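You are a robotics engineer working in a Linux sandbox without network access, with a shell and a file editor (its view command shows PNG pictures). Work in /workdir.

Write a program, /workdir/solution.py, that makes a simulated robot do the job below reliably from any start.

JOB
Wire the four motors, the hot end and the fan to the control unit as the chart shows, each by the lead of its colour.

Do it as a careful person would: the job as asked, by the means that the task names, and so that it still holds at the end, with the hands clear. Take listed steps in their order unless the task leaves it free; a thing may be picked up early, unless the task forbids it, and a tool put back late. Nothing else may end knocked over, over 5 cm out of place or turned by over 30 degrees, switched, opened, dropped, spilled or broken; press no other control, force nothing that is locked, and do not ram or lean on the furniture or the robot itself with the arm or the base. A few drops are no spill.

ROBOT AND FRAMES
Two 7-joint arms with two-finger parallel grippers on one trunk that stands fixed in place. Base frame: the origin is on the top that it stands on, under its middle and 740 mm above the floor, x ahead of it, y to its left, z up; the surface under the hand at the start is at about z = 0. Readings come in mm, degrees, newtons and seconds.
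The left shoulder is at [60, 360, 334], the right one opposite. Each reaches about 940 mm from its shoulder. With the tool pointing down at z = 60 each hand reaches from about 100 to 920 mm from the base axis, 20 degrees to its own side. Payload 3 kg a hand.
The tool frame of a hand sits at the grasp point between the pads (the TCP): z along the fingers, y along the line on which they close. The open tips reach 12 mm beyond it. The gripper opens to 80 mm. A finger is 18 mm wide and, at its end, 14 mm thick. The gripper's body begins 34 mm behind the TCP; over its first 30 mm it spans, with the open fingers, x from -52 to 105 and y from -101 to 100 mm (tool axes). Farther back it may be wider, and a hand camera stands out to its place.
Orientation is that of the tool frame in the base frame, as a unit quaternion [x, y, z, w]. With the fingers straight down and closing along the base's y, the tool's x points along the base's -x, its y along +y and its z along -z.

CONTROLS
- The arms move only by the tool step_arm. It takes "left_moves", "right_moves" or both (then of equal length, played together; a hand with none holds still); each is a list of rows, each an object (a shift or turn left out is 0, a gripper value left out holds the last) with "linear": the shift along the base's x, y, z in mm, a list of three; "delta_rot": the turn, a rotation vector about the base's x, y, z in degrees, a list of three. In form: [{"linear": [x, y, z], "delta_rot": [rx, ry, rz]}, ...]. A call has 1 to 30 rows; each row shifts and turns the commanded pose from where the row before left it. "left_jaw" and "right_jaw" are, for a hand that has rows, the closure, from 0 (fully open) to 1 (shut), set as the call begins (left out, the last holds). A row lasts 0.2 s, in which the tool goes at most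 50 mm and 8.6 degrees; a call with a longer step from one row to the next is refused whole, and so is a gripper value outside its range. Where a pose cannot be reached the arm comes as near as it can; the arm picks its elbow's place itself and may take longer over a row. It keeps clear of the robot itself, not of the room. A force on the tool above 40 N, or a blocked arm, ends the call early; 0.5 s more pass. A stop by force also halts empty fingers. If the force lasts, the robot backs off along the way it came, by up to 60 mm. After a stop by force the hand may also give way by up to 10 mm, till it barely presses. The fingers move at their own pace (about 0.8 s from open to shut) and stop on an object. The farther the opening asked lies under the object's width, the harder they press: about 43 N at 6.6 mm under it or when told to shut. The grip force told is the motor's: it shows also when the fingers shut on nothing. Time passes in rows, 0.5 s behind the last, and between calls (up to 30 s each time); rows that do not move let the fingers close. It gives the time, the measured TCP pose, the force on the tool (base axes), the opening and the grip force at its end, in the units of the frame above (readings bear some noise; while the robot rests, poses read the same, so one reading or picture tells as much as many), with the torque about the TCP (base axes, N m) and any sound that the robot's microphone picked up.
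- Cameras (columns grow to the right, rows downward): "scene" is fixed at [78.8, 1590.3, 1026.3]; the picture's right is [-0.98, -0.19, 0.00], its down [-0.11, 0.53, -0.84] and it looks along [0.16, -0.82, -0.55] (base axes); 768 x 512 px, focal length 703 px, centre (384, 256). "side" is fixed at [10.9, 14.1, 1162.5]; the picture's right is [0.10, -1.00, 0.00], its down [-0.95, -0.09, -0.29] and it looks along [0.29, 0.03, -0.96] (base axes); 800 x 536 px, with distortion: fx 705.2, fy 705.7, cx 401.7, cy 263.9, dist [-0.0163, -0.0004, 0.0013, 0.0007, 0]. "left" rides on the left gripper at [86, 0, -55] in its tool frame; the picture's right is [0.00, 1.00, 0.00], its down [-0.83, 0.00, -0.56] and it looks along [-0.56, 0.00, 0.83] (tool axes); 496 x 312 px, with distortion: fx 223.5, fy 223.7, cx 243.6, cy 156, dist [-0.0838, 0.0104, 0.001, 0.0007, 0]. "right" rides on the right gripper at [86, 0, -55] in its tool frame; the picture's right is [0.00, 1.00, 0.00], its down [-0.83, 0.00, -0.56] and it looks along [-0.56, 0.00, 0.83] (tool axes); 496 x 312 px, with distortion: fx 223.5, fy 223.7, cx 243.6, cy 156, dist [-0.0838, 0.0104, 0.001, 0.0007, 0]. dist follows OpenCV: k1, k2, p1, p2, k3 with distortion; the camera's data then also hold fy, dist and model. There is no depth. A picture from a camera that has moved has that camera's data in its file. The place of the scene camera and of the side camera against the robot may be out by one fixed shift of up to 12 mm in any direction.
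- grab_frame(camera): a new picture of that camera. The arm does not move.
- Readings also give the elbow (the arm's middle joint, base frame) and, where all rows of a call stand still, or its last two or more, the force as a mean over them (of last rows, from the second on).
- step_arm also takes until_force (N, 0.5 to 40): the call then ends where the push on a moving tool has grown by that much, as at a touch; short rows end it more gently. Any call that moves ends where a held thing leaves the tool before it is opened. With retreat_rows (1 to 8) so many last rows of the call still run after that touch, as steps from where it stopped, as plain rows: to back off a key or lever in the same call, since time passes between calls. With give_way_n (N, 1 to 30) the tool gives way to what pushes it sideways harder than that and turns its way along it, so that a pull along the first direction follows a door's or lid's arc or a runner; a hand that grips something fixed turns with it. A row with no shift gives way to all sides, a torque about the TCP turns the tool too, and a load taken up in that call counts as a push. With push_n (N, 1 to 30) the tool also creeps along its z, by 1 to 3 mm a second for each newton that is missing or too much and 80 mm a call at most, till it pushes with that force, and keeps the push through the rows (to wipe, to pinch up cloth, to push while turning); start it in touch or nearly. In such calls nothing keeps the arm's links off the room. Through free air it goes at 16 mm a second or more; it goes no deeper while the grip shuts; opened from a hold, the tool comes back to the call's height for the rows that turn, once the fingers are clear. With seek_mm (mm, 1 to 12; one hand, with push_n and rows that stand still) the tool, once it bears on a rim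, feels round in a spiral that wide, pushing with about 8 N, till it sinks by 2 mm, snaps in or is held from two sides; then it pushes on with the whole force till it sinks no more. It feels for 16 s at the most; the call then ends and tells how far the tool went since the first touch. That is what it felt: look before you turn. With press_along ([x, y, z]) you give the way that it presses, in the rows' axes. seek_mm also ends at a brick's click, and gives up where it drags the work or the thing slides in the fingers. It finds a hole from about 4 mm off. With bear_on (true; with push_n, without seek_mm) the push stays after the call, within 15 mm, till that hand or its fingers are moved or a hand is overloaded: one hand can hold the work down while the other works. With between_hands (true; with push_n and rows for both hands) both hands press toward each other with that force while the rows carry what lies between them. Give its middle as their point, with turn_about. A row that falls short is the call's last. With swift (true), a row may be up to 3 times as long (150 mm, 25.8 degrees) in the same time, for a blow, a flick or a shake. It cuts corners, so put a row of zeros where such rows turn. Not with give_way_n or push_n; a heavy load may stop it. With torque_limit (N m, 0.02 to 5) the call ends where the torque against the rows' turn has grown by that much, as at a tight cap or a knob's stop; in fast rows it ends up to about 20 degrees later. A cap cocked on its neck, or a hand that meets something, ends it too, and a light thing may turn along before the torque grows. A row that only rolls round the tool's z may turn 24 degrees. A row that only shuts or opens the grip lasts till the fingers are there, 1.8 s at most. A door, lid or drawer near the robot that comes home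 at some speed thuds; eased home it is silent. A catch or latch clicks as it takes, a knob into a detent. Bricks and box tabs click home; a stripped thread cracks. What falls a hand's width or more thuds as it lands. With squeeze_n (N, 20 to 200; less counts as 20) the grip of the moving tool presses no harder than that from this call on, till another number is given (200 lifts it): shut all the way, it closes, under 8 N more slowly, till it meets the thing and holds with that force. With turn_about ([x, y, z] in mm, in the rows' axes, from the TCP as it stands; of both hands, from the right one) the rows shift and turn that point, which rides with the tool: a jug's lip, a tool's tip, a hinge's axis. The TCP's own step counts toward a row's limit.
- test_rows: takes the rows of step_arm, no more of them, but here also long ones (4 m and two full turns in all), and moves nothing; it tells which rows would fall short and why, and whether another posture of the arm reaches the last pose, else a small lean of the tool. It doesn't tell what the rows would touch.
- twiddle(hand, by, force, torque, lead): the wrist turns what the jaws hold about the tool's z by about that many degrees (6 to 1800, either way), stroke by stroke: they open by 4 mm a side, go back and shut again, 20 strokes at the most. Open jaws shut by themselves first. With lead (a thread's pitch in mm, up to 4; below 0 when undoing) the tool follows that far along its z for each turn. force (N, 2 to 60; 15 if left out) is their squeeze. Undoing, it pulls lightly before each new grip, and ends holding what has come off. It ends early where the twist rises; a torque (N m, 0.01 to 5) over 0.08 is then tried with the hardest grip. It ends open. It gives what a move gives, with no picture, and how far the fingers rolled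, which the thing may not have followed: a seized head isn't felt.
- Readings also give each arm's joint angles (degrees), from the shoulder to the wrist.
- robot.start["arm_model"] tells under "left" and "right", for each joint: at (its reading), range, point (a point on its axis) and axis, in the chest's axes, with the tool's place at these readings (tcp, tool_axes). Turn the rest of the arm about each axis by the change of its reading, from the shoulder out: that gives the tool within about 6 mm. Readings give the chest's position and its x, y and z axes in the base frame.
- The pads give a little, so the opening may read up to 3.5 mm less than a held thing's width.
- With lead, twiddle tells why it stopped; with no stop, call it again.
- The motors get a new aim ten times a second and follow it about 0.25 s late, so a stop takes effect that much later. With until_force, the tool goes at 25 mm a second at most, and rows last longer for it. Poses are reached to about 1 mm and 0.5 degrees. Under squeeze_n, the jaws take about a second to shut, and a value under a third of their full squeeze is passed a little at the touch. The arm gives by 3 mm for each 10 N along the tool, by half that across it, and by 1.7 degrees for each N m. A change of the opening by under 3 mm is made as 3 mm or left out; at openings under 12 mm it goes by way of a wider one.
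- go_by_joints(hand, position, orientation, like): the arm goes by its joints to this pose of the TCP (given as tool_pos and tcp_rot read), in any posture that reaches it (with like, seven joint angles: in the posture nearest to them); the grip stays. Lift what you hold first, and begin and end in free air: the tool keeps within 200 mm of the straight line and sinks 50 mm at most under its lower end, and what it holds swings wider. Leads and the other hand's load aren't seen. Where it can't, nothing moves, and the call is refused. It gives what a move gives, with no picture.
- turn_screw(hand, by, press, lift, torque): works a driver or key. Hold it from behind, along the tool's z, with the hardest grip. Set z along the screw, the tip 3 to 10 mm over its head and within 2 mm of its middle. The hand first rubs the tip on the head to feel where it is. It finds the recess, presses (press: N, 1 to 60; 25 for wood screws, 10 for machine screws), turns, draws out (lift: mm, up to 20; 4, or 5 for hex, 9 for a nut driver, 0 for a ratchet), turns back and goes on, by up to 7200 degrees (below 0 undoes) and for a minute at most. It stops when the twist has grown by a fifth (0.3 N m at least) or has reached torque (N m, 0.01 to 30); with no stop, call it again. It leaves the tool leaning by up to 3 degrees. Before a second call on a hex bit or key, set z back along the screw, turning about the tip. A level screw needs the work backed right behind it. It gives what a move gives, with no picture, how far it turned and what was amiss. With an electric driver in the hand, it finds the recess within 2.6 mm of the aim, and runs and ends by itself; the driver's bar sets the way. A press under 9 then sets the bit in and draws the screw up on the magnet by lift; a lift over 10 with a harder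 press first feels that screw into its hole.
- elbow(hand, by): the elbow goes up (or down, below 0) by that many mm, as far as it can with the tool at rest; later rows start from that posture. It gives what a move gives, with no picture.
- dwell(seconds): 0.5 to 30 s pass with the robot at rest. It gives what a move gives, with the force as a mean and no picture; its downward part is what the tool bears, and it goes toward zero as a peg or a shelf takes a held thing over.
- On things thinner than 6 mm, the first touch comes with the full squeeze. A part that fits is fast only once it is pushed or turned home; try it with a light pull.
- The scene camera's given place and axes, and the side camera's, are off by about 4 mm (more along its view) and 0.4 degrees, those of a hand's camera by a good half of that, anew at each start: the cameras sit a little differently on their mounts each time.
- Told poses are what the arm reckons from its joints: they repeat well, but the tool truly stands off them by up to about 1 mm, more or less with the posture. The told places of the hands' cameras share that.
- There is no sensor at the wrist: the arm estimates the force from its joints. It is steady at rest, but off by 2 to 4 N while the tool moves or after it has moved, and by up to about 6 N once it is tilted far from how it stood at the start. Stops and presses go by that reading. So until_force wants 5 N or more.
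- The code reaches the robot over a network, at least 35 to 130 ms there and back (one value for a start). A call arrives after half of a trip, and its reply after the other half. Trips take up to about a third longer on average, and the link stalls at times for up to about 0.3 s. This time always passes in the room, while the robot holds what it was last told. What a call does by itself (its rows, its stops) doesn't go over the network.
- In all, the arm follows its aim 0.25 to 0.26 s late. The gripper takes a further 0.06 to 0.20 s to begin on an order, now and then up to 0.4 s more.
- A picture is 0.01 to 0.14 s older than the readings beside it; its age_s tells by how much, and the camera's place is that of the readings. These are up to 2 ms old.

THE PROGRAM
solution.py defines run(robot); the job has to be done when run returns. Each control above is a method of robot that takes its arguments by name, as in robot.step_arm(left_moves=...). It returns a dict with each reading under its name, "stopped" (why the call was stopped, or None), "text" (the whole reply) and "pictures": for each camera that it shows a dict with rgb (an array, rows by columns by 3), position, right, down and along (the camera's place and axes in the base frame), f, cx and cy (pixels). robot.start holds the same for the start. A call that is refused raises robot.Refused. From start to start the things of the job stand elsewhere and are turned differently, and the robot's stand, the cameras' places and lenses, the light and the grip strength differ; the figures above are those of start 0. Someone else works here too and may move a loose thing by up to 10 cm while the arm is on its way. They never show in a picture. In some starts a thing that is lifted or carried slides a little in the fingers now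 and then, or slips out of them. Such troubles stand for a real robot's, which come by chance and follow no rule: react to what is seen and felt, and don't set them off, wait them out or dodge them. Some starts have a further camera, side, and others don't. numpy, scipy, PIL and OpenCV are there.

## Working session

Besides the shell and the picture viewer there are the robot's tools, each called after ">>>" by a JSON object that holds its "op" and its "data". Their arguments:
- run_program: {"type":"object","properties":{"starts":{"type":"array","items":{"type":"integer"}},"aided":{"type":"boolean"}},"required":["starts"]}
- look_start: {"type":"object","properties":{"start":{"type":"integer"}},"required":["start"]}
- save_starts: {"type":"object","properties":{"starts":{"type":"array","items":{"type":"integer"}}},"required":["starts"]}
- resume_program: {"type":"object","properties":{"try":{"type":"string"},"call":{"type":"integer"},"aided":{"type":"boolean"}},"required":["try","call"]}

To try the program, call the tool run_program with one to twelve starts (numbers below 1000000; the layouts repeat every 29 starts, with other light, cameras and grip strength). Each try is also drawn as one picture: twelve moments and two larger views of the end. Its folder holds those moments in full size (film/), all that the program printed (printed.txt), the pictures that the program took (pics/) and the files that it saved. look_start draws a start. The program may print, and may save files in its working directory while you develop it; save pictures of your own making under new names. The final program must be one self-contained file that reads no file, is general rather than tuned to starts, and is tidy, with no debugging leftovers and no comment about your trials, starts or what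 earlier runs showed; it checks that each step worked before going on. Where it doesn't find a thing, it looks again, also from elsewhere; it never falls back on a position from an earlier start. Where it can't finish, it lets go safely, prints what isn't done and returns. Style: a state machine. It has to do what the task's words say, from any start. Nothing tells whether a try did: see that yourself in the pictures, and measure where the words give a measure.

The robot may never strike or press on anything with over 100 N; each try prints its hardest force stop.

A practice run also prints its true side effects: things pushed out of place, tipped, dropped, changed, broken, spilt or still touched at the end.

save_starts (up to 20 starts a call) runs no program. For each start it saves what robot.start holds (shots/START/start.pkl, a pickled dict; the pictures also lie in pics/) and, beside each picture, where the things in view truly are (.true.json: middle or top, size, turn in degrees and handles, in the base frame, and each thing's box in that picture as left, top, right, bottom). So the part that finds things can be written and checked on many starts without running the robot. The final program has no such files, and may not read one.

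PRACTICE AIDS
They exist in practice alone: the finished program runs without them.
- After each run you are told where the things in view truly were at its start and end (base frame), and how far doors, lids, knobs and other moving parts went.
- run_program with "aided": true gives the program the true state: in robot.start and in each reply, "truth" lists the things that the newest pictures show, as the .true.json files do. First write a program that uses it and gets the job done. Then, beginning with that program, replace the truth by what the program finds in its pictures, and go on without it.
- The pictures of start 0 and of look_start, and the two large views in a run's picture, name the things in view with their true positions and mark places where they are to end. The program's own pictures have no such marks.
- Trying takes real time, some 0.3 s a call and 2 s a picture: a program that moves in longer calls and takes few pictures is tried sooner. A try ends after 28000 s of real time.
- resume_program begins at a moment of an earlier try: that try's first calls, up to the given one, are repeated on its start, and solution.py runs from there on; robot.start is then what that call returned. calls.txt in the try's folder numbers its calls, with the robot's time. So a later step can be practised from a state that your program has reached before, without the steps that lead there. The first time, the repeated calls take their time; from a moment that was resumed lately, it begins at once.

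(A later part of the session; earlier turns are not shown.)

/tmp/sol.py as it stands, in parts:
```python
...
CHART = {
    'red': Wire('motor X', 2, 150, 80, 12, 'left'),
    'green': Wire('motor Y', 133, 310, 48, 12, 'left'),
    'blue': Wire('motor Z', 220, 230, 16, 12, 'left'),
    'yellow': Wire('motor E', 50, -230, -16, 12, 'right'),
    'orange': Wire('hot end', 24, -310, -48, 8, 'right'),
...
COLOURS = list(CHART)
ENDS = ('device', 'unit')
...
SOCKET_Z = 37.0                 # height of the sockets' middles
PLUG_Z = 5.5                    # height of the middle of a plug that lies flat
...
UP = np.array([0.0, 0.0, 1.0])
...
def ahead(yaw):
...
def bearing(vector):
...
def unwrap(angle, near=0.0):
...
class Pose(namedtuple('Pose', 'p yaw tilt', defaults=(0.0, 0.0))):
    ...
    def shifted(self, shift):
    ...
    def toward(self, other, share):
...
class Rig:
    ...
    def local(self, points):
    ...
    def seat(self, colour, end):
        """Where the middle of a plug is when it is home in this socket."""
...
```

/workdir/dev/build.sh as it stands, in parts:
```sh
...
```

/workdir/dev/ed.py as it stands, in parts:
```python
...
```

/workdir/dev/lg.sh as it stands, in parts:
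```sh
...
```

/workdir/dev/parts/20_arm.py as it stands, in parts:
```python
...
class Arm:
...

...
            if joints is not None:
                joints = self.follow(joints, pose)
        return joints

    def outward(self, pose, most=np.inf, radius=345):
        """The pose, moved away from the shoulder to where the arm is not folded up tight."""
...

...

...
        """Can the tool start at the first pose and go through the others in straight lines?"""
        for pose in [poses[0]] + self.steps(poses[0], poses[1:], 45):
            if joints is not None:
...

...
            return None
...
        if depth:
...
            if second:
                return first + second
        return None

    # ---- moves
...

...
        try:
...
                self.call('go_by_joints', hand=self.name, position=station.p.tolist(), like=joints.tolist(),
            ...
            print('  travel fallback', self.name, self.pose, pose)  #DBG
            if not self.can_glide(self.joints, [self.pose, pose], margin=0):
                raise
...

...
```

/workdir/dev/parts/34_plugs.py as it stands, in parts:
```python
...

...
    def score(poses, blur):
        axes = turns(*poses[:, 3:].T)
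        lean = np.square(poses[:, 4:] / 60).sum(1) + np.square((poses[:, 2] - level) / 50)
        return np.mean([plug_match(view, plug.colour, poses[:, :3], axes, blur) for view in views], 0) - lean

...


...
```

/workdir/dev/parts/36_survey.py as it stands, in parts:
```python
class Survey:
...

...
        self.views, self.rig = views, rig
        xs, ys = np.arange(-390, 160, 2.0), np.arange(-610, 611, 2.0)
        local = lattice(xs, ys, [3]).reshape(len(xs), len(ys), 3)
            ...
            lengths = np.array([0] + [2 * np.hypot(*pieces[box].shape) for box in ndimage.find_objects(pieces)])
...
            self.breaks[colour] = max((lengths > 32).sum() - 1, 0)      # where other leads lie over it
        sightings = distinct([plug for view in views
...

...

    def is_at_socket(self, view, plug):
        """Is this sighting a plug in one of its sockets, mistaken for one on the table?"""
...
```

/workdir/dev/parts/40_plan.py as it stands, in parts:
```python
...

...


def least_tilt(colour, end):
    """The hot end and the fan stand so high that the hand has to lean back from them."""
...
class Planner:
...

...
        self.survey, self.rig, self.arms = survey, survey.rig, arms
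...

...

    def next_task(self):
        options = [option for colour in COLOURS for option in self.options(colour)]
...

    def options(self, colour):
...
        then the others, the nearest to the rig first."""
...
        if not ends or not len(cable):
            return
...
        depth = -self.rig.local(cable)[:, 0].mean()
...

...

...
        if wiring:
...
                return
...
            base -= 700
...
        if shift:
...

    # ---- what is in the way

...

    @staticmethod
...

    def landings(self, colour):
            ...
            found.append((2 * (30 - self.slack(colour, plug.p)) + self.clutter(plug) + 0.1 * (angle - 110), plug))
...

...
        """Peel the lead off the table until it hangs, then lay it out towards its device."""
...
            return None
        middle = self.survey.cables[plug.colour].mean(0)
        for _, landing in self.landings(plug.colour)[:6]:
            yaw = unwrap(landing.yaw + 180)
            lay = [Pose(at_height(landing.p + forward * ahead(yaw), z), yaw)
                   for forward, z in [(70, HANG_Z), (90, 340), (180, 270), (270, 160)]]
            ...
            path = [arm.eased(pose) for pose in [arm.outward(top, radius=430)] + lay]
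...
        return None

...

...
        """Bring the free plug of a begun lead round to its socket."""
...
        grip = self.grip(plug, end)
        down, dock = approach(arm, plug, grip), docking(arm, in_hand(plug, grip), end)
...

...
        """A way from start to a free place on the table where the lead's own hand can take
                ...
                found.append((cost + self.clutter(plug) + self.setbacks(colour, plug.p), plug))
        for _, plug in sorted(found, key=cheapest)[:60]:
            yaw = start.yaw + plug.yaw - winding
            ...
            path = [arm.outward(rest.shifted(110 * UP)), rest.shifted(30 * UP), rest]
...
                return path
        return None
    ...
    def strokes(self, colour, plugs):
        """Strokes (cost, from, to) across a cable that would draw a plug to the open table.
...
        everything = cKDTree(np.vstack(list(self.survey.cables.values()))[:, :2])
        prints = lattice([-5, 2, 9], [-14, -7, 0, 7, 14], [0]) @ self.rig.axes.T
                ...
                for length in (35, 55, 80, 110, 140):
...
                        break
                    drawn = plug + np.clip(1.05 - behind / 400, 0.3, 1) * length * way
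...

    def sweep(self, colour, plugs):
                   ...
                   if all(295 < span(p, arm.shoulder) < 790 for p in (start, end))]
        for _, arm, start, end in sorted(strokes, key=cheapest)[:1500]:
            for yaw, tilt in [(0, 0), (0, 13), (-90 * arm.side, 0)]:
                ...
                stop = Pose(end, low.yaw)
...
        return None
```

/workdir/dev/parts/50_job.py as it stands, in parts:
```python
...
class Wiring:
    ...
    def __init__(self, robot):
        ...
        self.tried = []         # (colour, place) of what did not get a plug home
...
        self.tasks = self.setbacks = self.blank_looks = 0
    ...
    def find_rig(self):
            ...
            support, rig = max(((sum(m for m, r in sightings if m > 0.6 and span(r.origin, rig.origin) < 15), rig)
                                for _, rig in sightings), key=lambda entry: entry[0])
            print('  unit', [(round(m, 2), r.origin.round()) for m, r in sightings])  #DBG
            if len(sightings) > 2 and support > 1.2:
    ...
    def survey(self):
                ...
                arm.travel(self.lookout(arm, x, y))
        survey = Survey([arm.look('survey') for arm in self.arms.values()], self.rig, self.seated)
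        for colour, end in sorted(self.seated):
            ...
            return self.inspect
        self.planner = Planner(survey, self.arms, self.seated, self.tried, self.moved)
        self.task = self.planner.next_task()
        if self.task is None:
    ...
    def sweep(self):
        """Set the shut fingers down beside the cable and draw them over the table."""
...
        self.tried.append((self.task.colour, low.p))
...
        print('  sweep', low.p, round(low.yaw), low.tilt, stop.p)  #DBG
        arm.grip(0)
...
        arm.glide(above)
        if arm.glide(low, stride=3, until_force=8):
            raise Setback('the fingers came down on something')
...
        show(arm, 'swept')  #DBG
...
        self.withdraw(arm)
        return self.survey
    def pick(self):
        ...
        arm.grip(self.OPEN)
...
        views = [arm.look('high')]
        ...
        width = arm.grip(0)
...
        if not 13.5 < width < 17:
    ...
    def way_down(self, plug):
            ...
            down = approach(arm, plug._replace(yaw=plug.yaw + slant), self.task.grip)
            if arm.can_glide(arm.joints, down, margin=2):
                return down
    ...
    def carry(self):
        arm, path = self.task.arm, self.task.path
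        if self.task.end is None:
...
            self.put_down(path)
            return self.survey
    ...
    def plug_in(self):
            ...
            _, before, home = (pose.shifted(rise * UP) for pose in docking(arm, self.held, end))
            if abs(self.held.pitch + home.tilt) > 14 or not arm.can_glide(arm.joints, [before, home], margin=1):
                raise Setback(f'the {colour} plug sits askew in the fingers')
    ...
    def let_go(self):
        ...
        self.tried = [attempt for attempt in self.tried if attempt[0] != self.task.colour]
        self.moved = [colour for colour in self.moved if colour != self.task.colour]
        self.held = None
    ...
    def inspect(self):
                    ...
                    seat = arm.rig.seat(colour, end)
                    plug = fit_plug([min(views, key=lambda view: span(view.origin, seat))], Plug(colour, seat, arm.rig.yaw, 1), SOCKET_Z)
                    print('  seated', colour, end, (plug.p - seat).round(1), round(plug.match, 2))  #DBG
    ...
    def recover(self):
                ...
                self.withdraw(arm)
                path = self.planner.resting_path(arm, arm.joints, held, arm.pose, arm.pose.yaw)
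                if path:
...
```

```bash
cd /workdir; python - <<'E'
import sys; sys.path.insert(0,'dev')
from ed import sub
# ---- arm
sub('''    def outward(self, pose, most=np.inf, radius=345):''','''    def entry(self, poses):
        """The posture at the first pose from which the arm ends up best placed at the last."""
        joints = self.posture(poses[-1])
        for pose in self.steps(poses[-1], poses[-2::-1], 45):
            if joints is not None:
                joints = self.follow(joints, pose)
        return joints

    def outward(self, pose, most=np.inf, radius=345):''')
sub('''    def can_glide(self, poses, margin=4.0, joints=None):
        """Can the tool start at the first pose and go through the others in straight lines?"""
        joints = self.posture(poses[0]) if joints is None else joints
''','''    def can_glide(self, joints, poses, margin=4.0):
        """Can the tool start at the first pose and go through the others in straight lines?"""
''')
sub('''    def route(self, joints, start, goal, depth=2):
        """Stations (pose, posture) between which the arm can go by its joints, or None."""
        end = self.posture(goal)
        if not self.is_free(end, 2):
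            return None
        if all(self.is_free(joints + share * (end - joints), 8) for share in np.linspace(0.1, 0.9, 9)):
            return [(goal, end)]
        if depth:
            middle = self.outward(start.toward(goal, 0.5).shifted(30 * UP))
            first = self.route(joints, start, middle, depth - 1)
            second = first and self.route(first[-1][1], middle, goal, depth - 1)
            if second:
                return first + second
        return None
''','''    def route(self, start, goal, depth=2):
        """The stations by which the arm can go by its joints from start to goal, or None.
        Each of these is a pose with its posture."""
        if not self.is_free(goal[1], 2):
            return None
        if all(self.is_free(joints, 8) for joints in np.linspace(start[1], goal[1], 11)[1:-1]):
            return [goal]
        if depth:
            pose = self.outward(start[0].toward(goal[0], 0.5).shifted(30 * UP))
            first = self.route(start, (pose, self.posture(pose)), depth - 1)
            second = first and self.route(first[-1], goal, depth - 1)
            if second:
                return first + second
        return None
''')
sub('''    def travel(self, pose):
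        """Go to pose through free air: by the joints, to end in a fresh posture, or else straight."""
        try:
            for station, joints in self.route(self.joints, self.pose, pose) or []:''','''    def travel(self, *poses):
        """Go to the first pose through free air: by the joints, to end in a fresh posture from
        which the other poses can be reached, or else straight."""
        pose = poses[0]
        try:
            for station, joints in self.route((self.pose, self.joints), (pose, self.entry(poses))) or []:''')
sub("self.can_glide([self.pose, pose], margin=0, joints=self.joints)","self.can_glide(self.joints, [self.pose, pose], margin=0)")
# ---- job
sub("arm.can_glide(down, margin=2, joints=arm.joints)","arm.can_glide(arm.joints, down, margin=2)")
sub("arm.can_glide([before, home], margin=1, joints=arm.joints)","arm.can_glide(arm.joints, [before, home], margin=1)")
sub("        arm.travel(approach(arm, plug, grip)[0])","        arm.travel(*approach(arm, plug, grip))")
sub('''        arm, (high, above, low, stop, clear) = self.task.arm, self.task.path
        self.tried.append((self.task.colour, low.p))
        self.sweeps.append(self.task.colour)
''','''        arm, (high, above, low, stop) = self.task.arm, self.task.path
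        self.tried.append((self.task.colour, low.p))
        self.moved.append(self.task.colour)
''')
sub('''        arm.travel(high)
        arm.glide(above)
''','''        arm.travel(high, above, low)
        arm.glide(above)
''')
sub('''        arm.glide(stop, stride=10, until_force=14)
        show(arm, 'swept')  #DBG
        arm.glide(clear)
''','''        caught = arm.glide(stop, stride=10, until_force=9)
        show(arm, 'swept')  #DBG
        arm.glide(arm.pose.shifted((25 if caught else 6) * ahead(bearing(low.p - stop.p))))
''')
sub("        self.sweeps = []        # the colours that have been swept, once for each stroke","        self.moved = []         # the colours that have been swept or shifted, once for each time")
sub("self.seated, self.tried, self.sweeps)\n","self.seated, self.tried, self.moved)\n")
sub("self.sweeps = [colour for colour in self.sweeps if","self.moved = [colour for colour in self.moved if")
sub('''        if self.task.end is None:
            self.put_down(path)''','''        if self.task.end is None:
            self.moved.append(self.task.colour)
            self.put_down(path)''')
sub("self.planner.resting_path(arm, held, arm.pose, arm.pose.yaw)","self.planner.resting_path(arm, arm.joints, held, arm.pose, arm.pose.yaw)")
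sub("for arm in self.arms.values()], self.rig)","for arm in self.arms.values()], self.rig, self.seated)")
# ---- plan
s=open('dev/parts/40_plan.py').read()
a=s.index("    def __init__(self, survey, arms, seated, tried, sweeps):"); b=s.index("    # ---- what is in the way")
s=s[:a]+'''    def __init__(self, survey, arms, seated, tried, moved):
        self.survey, self.rig, self.arms = survey, survey.rig, arms
        self.seated, self.tried, self.moved = seated, tried, moved

    def open_ends(self, colour):
        return [end for end in ENDS if (colour, end) not in self.seated]

    def next_task(self):
        options = [option for colour in COLOURS for option in self.options(colour)]
        print('  options', [(round(c), t.colour, t.arm.name[0], t.end or ('shift' if t.plug else 'sweep')) for c, t in sorted(options, key=lambda o: o[0])])  #DBG
        for c, t in sorted(options, key=lambda o: o[0])[:1]: print('  plan', t.arm.name, t.colour, t.end or ('shift' if t.plug else 'sweep'), round(c), t.plug and (t.plug.p[:2].round(), t.plug.yaw), t.grip)  #DBG
        return min(options, key=cheapest)[1] if options else None

    def options(self, colour):
        """What can be done for a lead, as (cost, task). A lead that is begun comes first. Then
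        come those near the rig that have to be moved, before any wiring lies over them, and
        then the others, the nearest to the rig first."""
        ends, cable = self.open_ends(colour), self.survey.cables[colour]
        if not ends or not len(cable):
            return
        plugs, begun = self.survey.plugs[colour][:len(ends)], len(ends) == 1
        depth = -self.rig.local(cable)[:, 0].mean()
        base = 0 if begun else 0.3 * depth + 20 * min(self.survey.breaks[colour], 2) + self.landings(colour)[0][0]
        takers = sorted(((self.crowding(plug) + self.setbacks(colour, plug.p) + 70 * (name != CHART[colour].hand), arm, plug)
                         for name, arm in self.arms.items() for plug in plugs), key=cheapest)

        def first_planned(plan):
            planned = ((trouble, plan(arm, plug)) for trouble, arm, plug in takers)
            return next((entry for entry in planned if entry[1]), (0, None))

        trouble, wiring = first_planned(self.wire_second if begun else self.wire_first)
        if wiring:
            yield base + trouble - 1000 * (begun and trouble < 210), wiring
            if trouble < 210:
                return
        elif begun or depth < 150:
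            base -= 700
        base += 200 * self.moved.count(colour)
        trouble, shift = first_planned(self.shift)
        if shift:
            yield base + 150 + trouble, shift
        sweep = self.sweep(colour, plugs)
        if sweep:
            yield base + 330, sweep

'''+s[b:]
open('dev/parts/40_plan.py','w').write(s)
sub('''def least_tilt(colour, end):''','''def cheapest(option):
    """The key to sort options by; each begins with its cost."""
    return option[0]


def least_tilt(colour, end):''')
sub('''    def feasible(self, arm, poses):
        return arm.can_glide(poses) and arm.route(arm.joints, arm.pose, poses[0])
''','''    @staticmethod
    def feasible(arm, down, onward=()):
        """Can the arm get to the first pose of down, go down, and go on from there?"""
        joints = arm.entry(down)
        return arm.can_glide(joints, [*down, *onward]) and arm.route((arm.pose, arm.joints), (down[0], joints))
''')
sub("        return sorted(found, key=lambda entry: entry[0])\n","        return sorted(found, key=cheapest)\n")
sub('''    def wire_first(self, arm, plug, end):
        """Peel the lead off the table until it hangs, then lay it out towards its device."""
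        grip = self.grip(plug, end)
        down, dock = approach(arm, plug, grip), docking(arm, in_hand(plug, grip), end)
''','''    def wire_first(self, arm, plug):
        """Peel the lead off the table until it hangs, then lay it out towards its device."""
        grip = self.grip(plug, 'device')
        down, dock = approach(arm, plug, grip), docking(arm, in_hand(plug, grip), 'device')
        if not self.feasible(arm, down):
            return None
''')
sub('''            if self.feasible(arm, down + down[2::-2] + path + dock):
                return Task(arm, plug.colour, plug, grip, path, end)
''','''            if self.feasible(arm, down, down[2::-2] + path + dock):
                return Task(arm, plug.colour, plug, grip, path, 'device')
''')
sub('''    def wire_second(self, arm, plug, end):
        """Bring the free plug of a begun lead round to its socket."""
''','''    def wire_second(self, arm, plug):
        """Bring the free plug of a begun lead round to its socket."""
        end, = self.open_ends(plug.colour)
''')
sub('''        if self.feasible(arm, down + down[2::-2] + path + dock):
''','''        if self.feasible(arm, down, down[2::-2] + path + dock):
''')
sub("    def resting_path(self, arm, held, start, winding):","    def resting_path(self, arm, joints, held, start, winding):")
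sub("sorted(found, key=lambda entry: entry[0])[:40]:","sorted(found, key=cheapest)[:60]:")
sub("""            if arm.can_glide([start] + path) and own.can_glide(approach(own, plug, Grip(2, 10, 0))):
""","""            again = approach(own, plug, self.grip(plug, self.open_ends(colour)[0]))
            if own.can_glide(own.entry(again), again, margin=10) and arm.can_glide(joints, [start] + path):
""")
sub("""        begun = any((plug.colour, end) in self.seated for end in ENDS)
        path = self.resting_path(arm, in_hand(plug, grip), down[0], self.winding(plug) if begun else unwrap(plug.yaw))
        if path and self.feasible(arm, down + down[2::-2] + path):
            return Task(arm, plug.colour, plug, grip, path, None)
        return None
""","""        if not self.feasible(arm, down):
            return None
        winding = self.winding(plug) if len(self.open_ends(plug.colour)) == 1 else unwrap(plug.yaw)
        path = self.resting_path(arm, arm.entry(down), in_hand(plug, grip), down[0], winding)
        return path and Task(arm, plug.colour, plug, grip, path, None)
""")
sub("sorted(strokes, key=lambda stroke: stroke[0])[:1500]:","sorted(strokes, key=cheapest)[:1500]:")
sub("""                path = [arm.outward(low.shifted(110 * UP), 45), low.shifted(22 * UP), low, stop,
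                        arm.outward(stop.shifted(30 * UP + 4 * ahead(bearing(start - end))), 15)]
                if arm.fits(low, 4) and arm.fits(stop, 4) and self.feasible(arm, path):
                    return Task(arm, colour, None, None, path, None)
""","""                down = [arm.outward(low.shifted(110 * UP), 45), low.shifted(22 * UP), low]
                if arm.fits(low, 4) and arm.fits(stop, 4) and self.feasible(arm, down, [stop, stop.shifted(25 * UP)]):
                    return Task(arm, colour, None, None, down + [stop], None)
""")
sub('''        """Strokes (cost, from, to) across a cable that would draw a plug to the open table."""
''','''        """Strokes (cost, from, to) across a cable that would draw a plug to the open table.
        They keep off the leads that are plugged in, and off this one where it rises to a socket."""
        fixed = [np.full((1, 3), 1e4)]
        for other, cable in self.survey.cables.items():
            if len(self.open_ends(other)) < 2:
                fixed.append(cable[cable[:, 2] > PLUG_Z] if other == colour else cable)
        fixed = cKDTree(np.vstack(fixed)[:, :2])
''')
sub('''                    drawn = plug + np.clip(1.05 - behind / 400, 0.3, 1) * length * way
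                    yield cost - 1.5 * self.slack(colour, drawn) + 0.1 * length, start, start + (gap + length - 10) * way
''','''                    stop = start + (gap + length - 10) * way
                    if fixed.query(np.linspace(start, stop, 15)[:, :2])[0].min() < 28:
                        break
                    drawn = plug + np.clip(1.05 - behind / 400, 0.3, 1) * length * way
                    yield cost - 1.5 * self.slack(colour, drawn) + 0.1 * length, start, stop
''')
sub("key=lambda entry: entry[0])\n            print('  unit'","key=lambda entry: entry[0])\n            print('  unit'")
# ---- survey: raised cables
sub('''    def __init__(self, views, rig):
        self.views, self.rig = views, rig
''','''    def __init__(self, views, rig, seated):
        self.views, self.rig = views, rig
''')
sub('''            self.cables[colour] = grid[lengths[pieces] > 14]
''','''            cable = lengths[pieces] > 14
            eyes = np.array([view.origin for view in views])[ranges.argmin(0)[cable]]
            self.cables[colour] = self.raised(grid[cable], eyes, [end for end in ENDS if (colour, end) in seated], colour)
''')
sub('''    def is_at_socket(self, view, plug):''','''    def raised(self, points, eyes, ends, colour):
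        """A cable's points, slid up along their lines of sight where it rises to a socket."""
        for end in ends:
            distance = np.linalg.norm((points - self.rig.seat(colour, end))[:, :2], axis=1)
            z = np.maximum(np.interp(distance, [45, 130], [SOCKET_Z, 0]), points[:, 2])
            points = eyes + (points - eyes) * ((eyes[:, 2] - z) / (eyes[:, 2] - points[:, 2]))[:, None]
        return points

    def is_at_socket(self, view, plug):''')
# ---- seated fit
sub('''def fit_plug(views, plug):
    """Refine a plug's pose from views taken behind and above it."""''','''def fit_plug(views, plug, level=PLUG_Z):
    """Refine the pose of a plug at about this height from views taken behind and above it."""''')
sub("np.square((poses[:, 2] - PLUG_Z) / 50)","np.square((poses[:, 2] - level) / 50)")
sub("Plug(colour, seat, arm.rig.yaw, 1))","Plug(colour, seat, arm.rig.yaw, 1), SOCKET_Z)")
sub("            show(arm, 'grasp')  #DBG" if False else "        show(arm, 'grasp')  #DBG","        show(arm, f'grasp {arm.joints.round()} {arm.posture(grasp)}')  #DBG")
E
sed -i 's/S.Survey(vs,rig)/S.Survey(vs,rig,set())/' dev/*.py
cat > dev/t_plan2.py <<'E'
import sys,time; sys.path.insert(0,'dev')
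from t_plan import *
for s,(vs,rig) in load().items():
    job=setup(s,rig); sv=S.Survey(vs,rig,set()); pl=S.Planner(sv,job.arms,set(),[],[]); t=time.time(); print('==',s,round(rig.origin[1]),end=''); pl.next_task(); print('     ',round(time.time()-t,1))
E
dev/build.sh; python dev/t_plan2.py | grep -v '  plan' | tr -d "'()[]" | paste - - | cut -c1-230
```

```text
1261 solution.py
== 1 -160  options -259, blue, l, sweep, 58, green, l, device, 79, yellow, r, device, 89, red, l, device, 222, orange, r, device, 237, purple, r, shift, 417, purple, l, sweep	      1.8
== 3 -60  options -293, purple, r, sweep, 52, blue, l, device, 96, green, l, device, 107, red, l, device, 196, orange, r, shift, 376, orange, l, sweep, 417, yellow, l, sweep	      2.7
== 4 40  options 9, purple, r, device, 56, blue, l, device, 65, yellow, r, device, 71, green, l, device, 407, red, r, sweep, 441, orange, l, sweep	      1.3
== 6 40  options -259, blue, l, sweep, 63, purple, r, device, 81, red, l, device, 85, green, l, device, 135, yellow, r, device, 274, orange, r, shift, 429, orange, r, sweep	      1.4
== 9 90  options -533, orange, r, shift, -353, orange, r, sweep, -328, purple, r, sweep, 35, blue, l, device, 46, green, l, device, 77, red, l, device, 157, yellow, l, device	      1.6
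== 10 40  options -525, orange, r, shift, -345, orange, r, sweep, -340, purple, r, sweep, -312, blue, l, sweep, 22, red, l, device, 100, yellow, r, device, 418, green, r, sweep	      1.9
== 17 -60  options 26, green, l, device, 109, purple, l, device, 121, blue, l, device, 130, orange, r, device, 141, red, l, device, 495, yellow, l, sweep	      1.2
== 20 40  options -310, green, l, sweep, 10, purple, r, device, 37, blue, l, device, 55, orange, r, device, 75, yellow, r, device, 123, red, l, device	      0.8
== 22 40  options -523, orange, r, shift, -343, orange, r, sweep, 15, purple, r, device, 37, blue, l, device, 65, red, l, device, 67, green, l, device, 416, yellow, l, sweep	      2.1
== 23 -60  options -236, blue, l, sweep, 49, purple, r, device, 54, yellow, r, device, 69, green, l, device, 114, red, r, device, 249, orange, r, shift, 429, orange, r, sweep	      1.8
== 27 90  options -531, purple, r, shift, -360, blue, l, sweep, -351, purple, r, sweep, 27, green, l, device, 63, orange, r, device, 85, yellow, r, device, 292, red, r, shift, 402, red, r, sweep	      2.3
== 28 -160  options -322, green, l, sweep, 34, blue, l, device, 117, yellow, r, device, 177, red, r, device, 250, purple, r, shift, 393, orange, r, shift, 430, purple, l, sweep, 573, orange, l, sweep	      2.0
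```

```bash
cd /workdir; dev/build.sh; ls runs | tail -3
```

```text
1261 solution.py
018_start1
019_start0
019_start1
```

>>> {"op": "run_program", "data": {"starts": [0,27,9], "aided": true}}

```text
start 0: the program ran to its end; ended at 747 s after 481 calls; force stops 0; side effects: none; picture: runs/020_start0/film.png
truly, at the start (base frame, mm): red lead middle [380.0, 377.0, 3.0]; red plug middle [424.0, 200.0, 6.0], turned -166.0 degrees; red plug middle [328.0, 552.0, 6.0], turned 17.0 degrees; green lead middle [343.0, 344.0, 4.0]; green plug middle [296.0, 168.0, 6.0], turned 167.0 degrees; green plug middle [412.0, 513.0, 6.0], turned -26.0 degrees; blue lead middle [369.0, 210.0, 3.0]; blue plug middle [407.0, 31.0, 6.0], turned -168.0 degrees; blue plug middle [330.0, 389.0, 6.0], turned 13.0 degrees; yellow lead middle [223.0, -113.0, 3.0]; yellow plug middle [232.0, -296.0, 6.0], turned -177.0 degrees; yellow plug middle [214.0, 69.0, 6.0], turned 3.0 degrees; orange lead middle [411.0, -258.0, 3.0]; orange plug middle [382.0, -439.0, 6.0], turned 171.0 degrees; orange plug middle [442.0, -77.0, 6.0], turned -7.0 degrees; purple lead middle [448.0, -275.0, 4.0]
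truly, at the end (base frame, mm): red lead middle [359.0, 149.0, 19.0]; red plug middle [454.0, 120.0, 37.0], turned -90.0 degrees; red plug middle [454.0, 190.0, 36.0], turned -90.0 degrees; green lead middle [386.0, 220.0, 24.0]; green plug middle [454.0, 88.0, 36.0], turned -90.0 degrees; green plug middle [454.0, 349.0, 36.0], turned -88.0 degrees; blue lead middle [373.0, 164.0, 17.0]; blue plug middle [454.0, 270.0, 36.0], turned -88.0 degrees; blue plug middle [454.0, 57.0, 36.0], turned -93.0 degrees; yellow lead middle [373.0, -92.0, 18.0]; yellow plug middle [453.0, 23.0, 36.0], turned -85.0 degrees; yellow plug middle [453.0, -189.0, 36.0], turned -92.0 degrees; orange lead middle [389.0, -139.0, 19.0]; orange plug middle [454.0, -270.0, 36.0], turned -91.0 degrees; orange plug middle [454.0, -8.0, 36.0], turned -90.0 degrees; purple lead middle [361.0, -88.0, 17.0]
Setback: the purple plug did not go into the device
Setback: the purple plug does not show clearly
Setback: the purple plug does not show clearly
Setback: the purple plug does not show clearly
Setback: the jaws stopped at 10.2 mm, not at the width of the purple plug
finish t 742.4 real 899 d 128 seated 12
All six leads are wired.

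start 27: the program ran to its end; ended at 554 s after 370 calls; force stops 0; side effects: none; picture: runs/020_start27/film.png
truly, at the start (base frame, mm): red lead middle [231.0, 355.0, 3.0]; red plug middle [216.0, 172.0, 6.0], turned 175.0 degrees; red plug middle [247.0, 537.0, 6.0], turned -5.0 degrees; green lead middle [377.0, 391.0, 3.0]; green plug middle [381.0, 208.0, 6.0], turned -179.0 degrees; green plug middle [372.0, 574.0, 6.0], turned 1.0 degrees; blue lead middle [439.0, 311.0, 3.0]; blue plug middle [399.0, 133.0, 6.0], turned 167.0 degrees; blue plug middle [479.0, 490.0, 6.0], turned -13.0 degrees; yellow lead middle [184.0, -63.0, 3.0]; yellow plug middle [198.0, -246.0, 6.0], turned -175.0 degrees; yellow plug middle [169.0, 119.0, 6.0], turned 5.0 degrees; orange lead middle [258.0, -140.0, 3.0]; orange plug middle [296.0, -319.0, 6.0], turned -168.0 degrees; orange plug middle [221.0, 39.0, 6.0], turned 12.0 degrees; purple lead middle [404.0, -190.0, 3.0]
truly, at the end (base frame, mm): red lead middle [360.0, 198.0, 18.0]; red plug middle [454.0, 240.0, 36.0], turned -90.0 degrees; red plug middle [454.0, 170.0, 36.0], turned -90.0 degrees; green lead middle [386.0, 270.0, 22.0]; green plug middle [454.0, 138.0, 36.0], turned -89.0 degrees; green plug middle [454.0, 400.0, 36.0], turned -89.0 degrees; blue lead middle [374.0, 213.0, 17.0]; blue plug middle [454.0, 320.0, 36.0], turned -89.0 degrees; blue plug middle [454.0, 106.0, 36.0], turned -91.0 degrees; yellow lead middle [373.0, -33.0, 19.0]; yellow plug middle [454.0, 74.0, 36.0], turned -89.0 degrees; yellow plug middle [454.0, -140.0, 37.0], turned -91.0 degrees; orange lead middle [386.0, -87.0, 24.0]; orange plug middle [454.0, 42.0, 37.0], turned -90.0 degrees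; orange plug middle [454.0, -220.0, 36.0], turned -91.0 degrees; purple lead middle [359.0, -33.0, 21.0]
finish t 549.5 real 629 d 100 seated 12
All six leads are wired.

start 9: the program ran to its end; ended at 602 s after 391 calls; force stops 0; side effects: none; picture: runs/020_start9/film.png
truly, at the start (base frame, mm): red lead middle [212.0, 254.0, 3.0]; red plug middle [204.0, 71.0, 6.0], turned 178.0 degrees; red plug middle [219.0, 437.0, 6.0], turned -2.0 degrees; green lead middle [378.0, 390.0, 4.0]; green plug middle [407.0, 211.0, 6.0], turned -166.0 degrees; green plug middle [355.0, 570.0, 6.0], turned 9.0 degrees; blue lead middle [417.0, 299.0, 3.0]; blue plug middle [459.0, 121.0, 6.0], turned -167.0 degrees; blue plug middle [377.0, 477.0, 9.0], turned 10.0 degrees; yellow lead middle [179.0, -42.0, 3.0]; yellow plug middle [231.0, -217.0, 6.0], turned -163.0 degrees; yellow plug middle [127.0, 134.0, 6.0], turned 17.0 degrees; orange lead middle [414.0, -102.0, 3.0]; orange plug middle [418.0, -285.0, 6.0], turned -179.0 degrees; orange plug middle [411.0, 81.0, 6.0], turned 1.0 degrees; purple lead middle [328.0, -121.0, 3.0]
truly, at the end (base frame, mm): red lead middle [360.0, 200.0, 18.0]; red plug middle [454.0, 240.0, 36.0], turned -91.0 degrees; red plug middle [454.0, 170.0, 36.0], turned -90.0 degrees; green lead middle [388.0, 270.0, 18.0]; green plug middle [454.0, 138.0, 36.0], turned -90.0 degrees; green plug middle [454.0, 400.0, 36.0], turned -89.0 degrees; blue lead middle [374.0, 214.0, 15.0]; blue plug middle [454.0, 107.0, 36.0], turned -93.0 degrees; blue plug middle [454.0, 320.0, 36.0], turned -90.0 degrees; yellow lead middle [371.0, -33.0, 24.0]; yellow plug middle [454.0, -140.0, 36.0], turned -92.0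 degrees; yellow plug middle [454.0, 74.0, 36.0], turned -90.0 degrees; orange lead middle [387.0, -89.0, 18.0]; orange plug middle [453.0, 41.0, 36.0], turned -87.0 degrees; orange plug middle [454.0, -220.0, 36.0], turned -92.0 degrees; purple lead middle [360.0, -36.0, 18.0]
Setback: the blue plug sits askew in the fingers
finish t 597.0 real 661 d 104 seated 12
All six leads are wired.
```

```bash
cd /workdir; dev/lg.sh 020_start0 | grep -v 'options\|seated [a-z]' | awk '/plan right purple/{f=1} /plan (left|right) (red|green|blue|yellow|orange)/{f=0} f' | cut -c1-140; echo; dev/lg.sh 020_start9 | grep -v options | grep -B8 -A8 'askew' | cut -c1-140;  for s in 0 27 9; do dev/lg.sh 020_start$s 'seated [a-z]' | awk '{printf "%s ", substr($0,index($0,"["))} END{print ""}'; done
```

```text
  plan right purple shift -462 (([ 363., -110.]), 120.0) 2, 10.3, 0)
  plug [ 364.7 -110.8    5.8] [119.   -2.6   0.1   0.5   0.6]
  held [  2.2   0.1 -10.3] [-0.1  0.1 -0.3] [ 0.6 -0.3  0.6] 14.9 [1.4, -0.5, -1.1]
survey t 79.8 real 74 d 18 seated 0
  plan right purple device 164 (([ 341., -116.]), 120.0) 9, 12, 9)
  plug [ 343.1 -117.4    5.7] [128.6  -1.3  -1.4   0.5   0.5]
  held [  7.7  -0.1 -13.8] [-0.  -0.1 -0.2] [ 0.3 -9.   0.7] 14.9 [10.2, 0.5, -7.9]
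  held [  4.3  -0.2 -18.7] [-3.4 -0.1 -4.9] [-0.7 -3.4  0.3] 14.5 [1.5, -0.3, 1.5]
    push [0.2 1.1 0.7] [ 446.7 -108.5   52.4] 0.6 11.3 F [-17.8, -1.9, 3.9] w 14.9  
    seek [ 7.9 -1.4 -2. ] [7.6, -2.6, -2.7] [ 454.4 -111.    49.7] 0.5 12.3 F [-1.1, -1.1, -0.4] w 14.9 it sank and bears a 
  held [ 10.1   0.9 -11.2] [5.8 1.1 7.5] [-0.8 -3.3  0.3] 14.9 [1.3, -0.2, 0.0]
    push [ 6.1  0.4 -0.2] [ 448.5 -110.3   45.4] 0.1 12.2 F [1.3, -0.4, 0.1] w 14.9  
    seek [11.9 -0.4 -0.2] [0.0, -0.8, 0.3] [ 454.3 -111.1   45.4] 0.3 11.6 F [-10.3, 0.5, 3.8] w 14.9  
  held [ 10.6  -0.1 -10.2] [ 0.5 -1.   1. ] [-2.9 -2.5  0.3] 14.9 [2.4, -1.2, 0.2]
    push [5.3 0.1 0.5] [ 447.5 -109.6   39.8] -0.1 12.1 F [1.1, -0.7, 0.3] w 14.9  
    seek [12.3 -0.2  1.4] [0.0, -0.3, 1.5] [ 454.5 -109.9   40.7] -0.2 11.9 F [-6.6, -2.0, -1.1] w 14.9  
Setback: the purple plug did not go into the device
recover t 528.8 real 664 d 88 seated 10
survey t 537.0 real 676 d 88 seated 10
  plan right purple device 90 (([186., 148.]), 50.0) 9, 10.3, 9)
  plug [186.1 149.4   6.1] [51.  -0.6  0.1  0.6  0.6]
  held [  6.8   0.1 -12.6] [-0.2  0.1 -0.6] [ 0.5 -8.8  0.7] 14.9 [1.4, -1.1, -0.9]
  held [  6.9  -0.  -12.3] [ 0.1 -0.2  0.2] [ 0.3 -8.7  0.7] 14.9 [1.3, -0.8, 1.7]
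    push [-1.9 -0.2 -0.1] [ 443.2 -110.    46.5] 0.7 11.6 F [-19.8, -2.5, 5.4] w 14.9  snap
survey t 574.0 real 720 d 94 seated 11
  plan right purple unit -1000 (([231.,  82.]), 40.0) 2, 10.3, 0)
  plug [235.8  80.6   6.6] [40.7 -0.7  0.3  0.3  0.2]
Setback: the purple plug does not show clearly
recover t 586.8 real 730 d 98 seated 11
survey t 588.9 real 730 d 98 seated 11
  plan right purple unit -890 (([231.,  82.]), 40.0) 2, 10.3, 0)
  plug [234.7  80.    8.1] [41.  -1.5 -0.8  0.3  0.2]
Setback: the purple plug does not show clearly
recover t 601.2 real 739 d 102 seated 11
survey t 603.5 real 740 d 102 seated 11
  plan right purple unit 220 (([231.,  81.]), 40.0) 2, 10.3, 0)
  plug [239.2  83.7  -4.6] [38.6  0.3  2.6  0.3  0.1]
Setback: the purple plug does not show clearly
recover t 616.2 real 750 d 106 seated 11
survey t 618.3 real 751 d 106 seated 11
  plan right purple unit 330 (([231.,  82.]), 40.0) 2, 10.3, 0)
  plug [235.7  80.5   7.1] [40.5 -2.1 -0.9  0.3  0.3]
Setback: the jaws stopped at 10.2 mm, not at the width of the purple plug
recover t 632.8 real 762 d 110 seated 11
survey t 635.0 real 766 d 110 seated 11
  plan right purple sweep 330 None None
  sweep [192.2  -8.2  14. ] 90 0 [257.2  -8.1  14. ]
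    swept [257.1  -8.6  14. ] 90.2 -0.4 F [1.3, -0.3, 0.1] w 0.0  
survey t 654.2 real 783 d 112 seated 11
  plan right purple unit 440 (([249.,  88.]), 80.0) 2, 10.3, 0)
  plug [251.1  92.8  10.4] [ 82.8 -16.3  -5.3   0.3   0.3]
  held [  1.8  -0.3 -12.2] [-1.3 -0.3 -2. ] [  0.3 -23.7   0.4] 14.9 [1.2, 0.7, 0.7]
  held [  2.    0.  -11.4] [0.2 0.4 0.8] [  0.  -22.3   0.6] 14.9 [0.6, -0.5, 0.7]
    push [-7.1 -0.5 -0. ] [442.5 -40.3  49.7] 0.2 14.7 F [-0.8, -1.5, 0.2] w 14.9 the force on the t 
    seek [-1.7  0.1 -1.5] [5.3, 0.4, -1.5] [447.9 -39.7  48.2] 0.1 12.5 F [-0.1, -1.8, 1.1] w 14.9 it sank and bears a 
  held [  1.4   0.1 -11.8] [-0.6  0.1 -0.5] [  0.7 -21.9   0.6] 14.9 [1.6, -0.9, 0.6]
    push [-7.7  0.5 -0.4] [442.3 -39.4  52.3] 0.3 15.1 F [1.2, -1.9, 1.3] w 14.9 the force on the t 
    seek [-1.6  0.3 -4.6] [5.7, -0.4, -4.2] [448.4 -39.6  48.1] -0.0 12.7 F [0.0, -1.7, -0.9] w 14.9 it sank and bears a 
  held [  1.5   0.2 -11.5] [0.  0.1 0.3] [ -0.1 -21.9   0.6] 14.9 [3.4, -1.4, 0.3]
    push [-2.3  0.5  0.1] [447.7 -39.5  47.5] 0.2 14.5 F [-21.5, -5.0, 6.0] w 14.9  
    seek [ 0.1 -0.  -0.4] [2.2, -0.4, -0.7] [450.1 -40.   47. ] 1.2 16.1 F [-0.6, 0.0, 1.3] w 14.9 it sank and bears a snap
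survey t 714.8 real 879 d 120 seated 12
inspect t 718.7 real 883 d 122 seated 12
finish t 742.4 real 899 d 128 seated 12
All six leads are wired.

survey t 212.5 real 214 d 35 seated 3
  plan left blue unit -855 (([298.,  24.]), -110.0) 2, 12, 0)
  plug [300.8  27.4   8.4] [-107.5    7.2    8.8    0.6    0.6]
  held [ -0.4   0.6 -13.2] [-0.5  0.6 -0.5] [-3.3  1.   0.6] 15.5 [1.1, -0.3, -0.2]
  held [ -1.3  -0.5 -13.8] [-0.9 -1.2 -0.6] [-2.8  0.9  0.7] 15.5 [0.2, 0.0, 0.8]
    push [-6.3 -0.5 -0.2] [449.8 106.   50.3] -0.1 -0.5 F [1.2, 1.3, 0.3] w 14.9 the force on the to 
    seek [ 1.7 -0.2  0.4] [8.2, 0.0, 0.4] [457.8 106.3  50.9] 0.1 -8.3 F [-1.6, 0.5, 0.1] w 14.9 it sank and bears ag 
  held [ -2.9  -0.1 -15.3] [-1.6  0.4 -1.5] [0.7 1.  0.7] 14.9 [-0.3, -0.1, 0.9]
Setback: the blue plug sits askew in the fingers
recover t 250.2 real 262 d 42 seated 3
survey t 258.9 real 275 d 42 seated 3
  plan left blue unit -1000 (([315., 108.]), -50.0) 2, 10.3, 0)
  plug [315.1 109.2   5.6] [-44.2  -1.7   0.1   0.7   0.7]
  held [  2.5  -0.1 -10.9] [ 0.1 -0.1  0.2] [ 0.2 -0.5  0.7] 15.1 [0.9, 0.4, -0.7]
  held [  2.2  -0.1 -10.9] [-0.3  0.  -0. ] [ 0.4 -0.2  0.7] 15.1 [0.2, -1.7, 0.0]
    push [-0.7  0.1 -0.7] [451.8 106.2  47.2] 0.2 -0.5 F [-14.6, 1.7, 1.1] w 15.1  snap
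survey t 288.0 real 306 d 48 seated 4
[-3.  -2.2  3.5] 0.58 [-2.3  0.4 -0.9] 0.66 [-2.4 -1.8  3.2] 0.59 [-1.7 -0.7 -1.2] 0.62 [-0.5 -0.7 -3.1] 0.62 [-0.8 -0.3 -1.7] 0.6 [-4.   0.9  3.5] 0.65 [-1.5 -0.2 -1.9] 0.67 [-4.1 -1.3  3.4] 0.55 [-2.8  0.3  3.9] 0.62 [-4.6  2.7  3.8] 0.64 [-3.2 -1.5 -1.3] 0.64 
[-2.6 -1.7  2.3] 0.54 [-2.5  0.3 -1.1] 0.62 [-1.5 -0.2 -2. ] 0.56 [-3.  -0.6 -0.7] 0.57 [-2.   0.2 -0. ] 0.57 [-2.2 -0.4 -1.4] 0.55 [-4.1  1.1  3.5] 0.65 [-5.2  0.6  6. ] 0.64 [-3.4 -1.7  2.8] 0.55 [-2.7  1.1  3.4] 0.59 [-4.1  2.2  4.2] 0.62 [-4.7 -1.3  4.9] 0.61 
[-2.6 -1.7  2.4] 0.58 [-2.3  0.8 -1.1] 0.64 [-3.6 -1.4  3.3] 0.57 [-2.1 -0.2 -1. ] 0.62 [-1.7 -0.3 -1.5] 0.62 [-1.5  0.1 -1.9] 0.58 [-3.9  1.4  3.7] 0.64 [-5.9 -1.5  6.1] 0.63 [-3.6 -0.9  2.7] 0.54 [-3.9  1.4  3.3] 0.6 [-4.1  2.1  3.5] 0.6 [-4.2 -0.5  4.5] 0.63 
```

```bash
cd /workdir; cat > dev/pv.py <<'E'
# raw pictures of a run: pv.py RUN_startS "i,j,k" [scale] [crop]
import sys,glob,pickle; sys.path.insert(0,'dev')
from sheet import *
fs=[glob.glob(f'runs/{sys.argv[1]}/d{i:03d}_*.pkl')[0] for i in eval(sys.argv[2])]
sc=float(sys.argv[3]) if len(sys.argv)>3 else 1; crop=eval(sys.argv[4]) if len(sys.argv)>4 else None
ims=[Image.fromarray(pickle.load(open(f,'rb'))['pic']['rgb']) for f in fs]
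w=(crop[2]-crop[0] if crop else 496)*sc
sheet(ims,'view/a.png',cols=max(1,min(len(ims),int(1560//w))),scale=sc,crop=crop,labels=[f.split('/')[-1][:-4] for f in fs])
E
ls runs/020_start0 | grep '^d0\(7[89]\|8\|9\)' | tr '\n' ' '; python dev/pv.py 020_start0 "81,82,83,84,85,86,89,95,97"
```

```text
d078_held.pkl d079_held.pkl d080_survey.pkl d081_survey.pkl d082_high.pkl d083_low.pkl d084_held.pkl d085_held.pkl d086_held.pkl d087_held.pkl d088_survey.pkl d089_survey.pkl d090_high.pkl d091_low.pkl d092_held.pkl d093_held.pkl d094_survey.pkl d095_survey.pkl d096_high.pkl d097_low.pkl d098_survey.pkl d099_survey.pkl 
```

View /workdir/view/a.png

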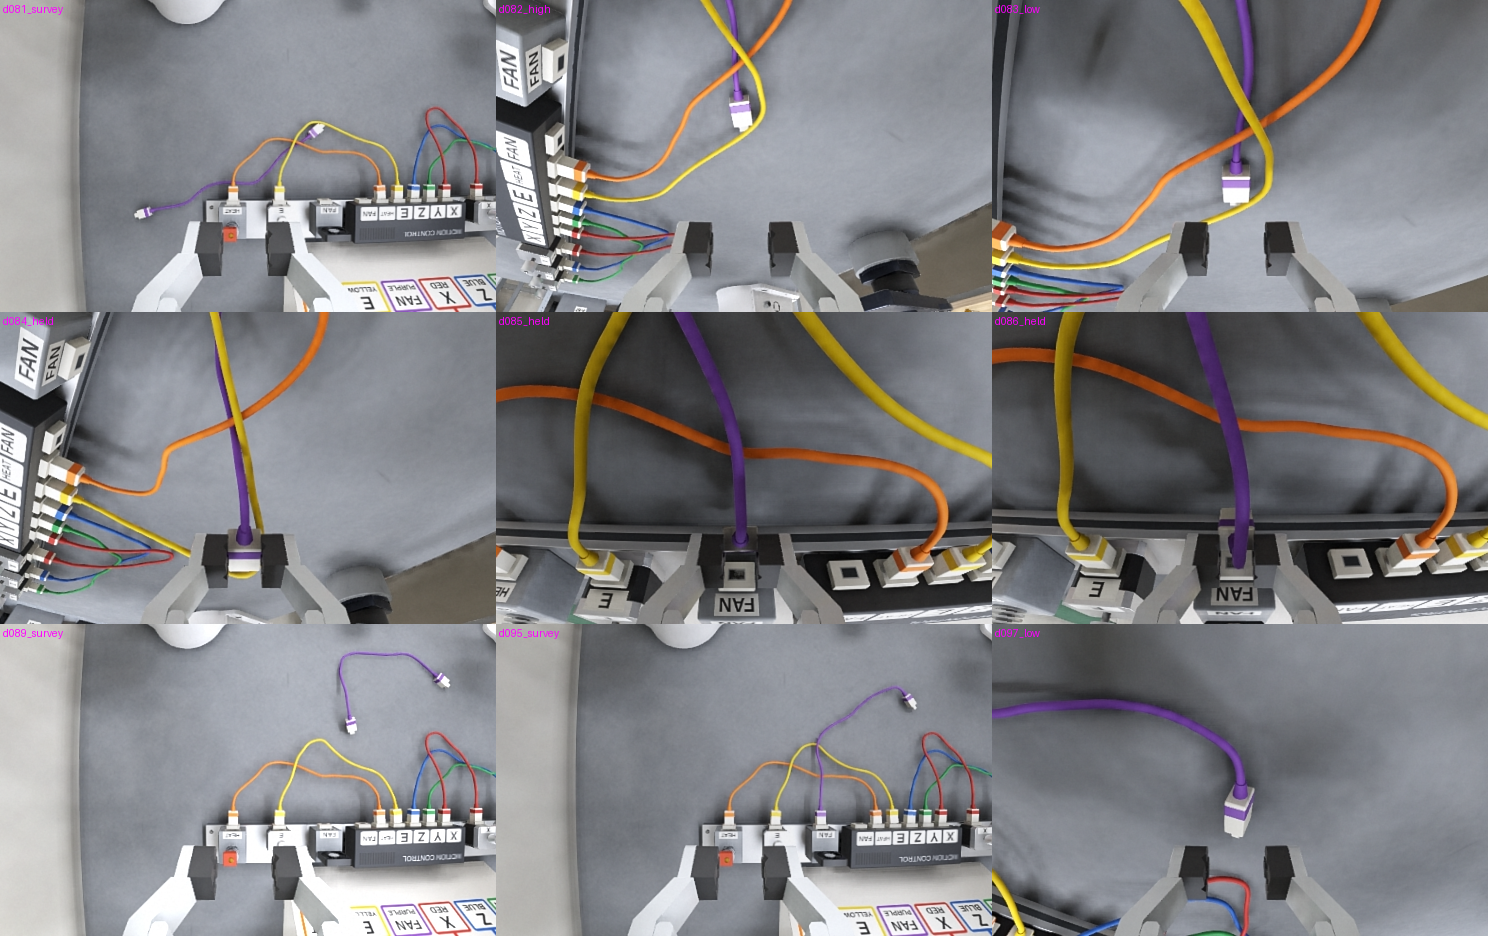

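```bash
cd /workdir; python - <<'E'
import re,glob,numpy as np
H=[];P=[]
for f in glob.glob('runs/0[12][0789]_*/log.txt'):
    for l in open(f):
        if l.startswith('  held'): H.append(float(re.findall(r'\[([^\]]*)\]',l)[2].split()[2]))
        if l.startswith('  plug'): P.append([float(x) for x in re.findall(r'\[([^\]]*)\]',l)[1].split()[3:5]])
print(np.unique(H,return_counts=True)); P=np.array(P); print(np.unique(P[:,0],return_counts=True),np.unique(P[:,1],return_counts=True))
E
grep -n "t 574.0\|t 588" runs/020_start0/log.txt; grep -n "57[0-9]\.[0-9]" runs/020_start0/calls.txt | cut -c1-120 | head; python dev/pv.py 020_start0 "97,101,115,91,92" 3 "(190,130,310,280)"
```

```text
(array([0.3, 0.4, 0.5, 0.6, 0.7, 0.8]), array([  3,   1,   8,  74, 109,   7]))
(array([0.3, 0.5, 0.6, 0.7]), array([ 5,  4, 43, 82])) (array([0.1, 0.2, 0.3, 0.5, 0.6, 0.7]), array([ 1,  2,  2,  3, 32, 94]))
138:survey t 574.0 real 720 d 94 seated 11
144:survey t 588.9 real 730 d 98 seated 11
356:356 570.5 s step_arm
357:357 572.7 s step_arm
358:358 574.0 s step_arm
359:359 576.5 s go_by_joints
360:360 578.7 s go_by_joints
361:361 578.8 s grab_frame
362:362 578.9 s grab_frame
```

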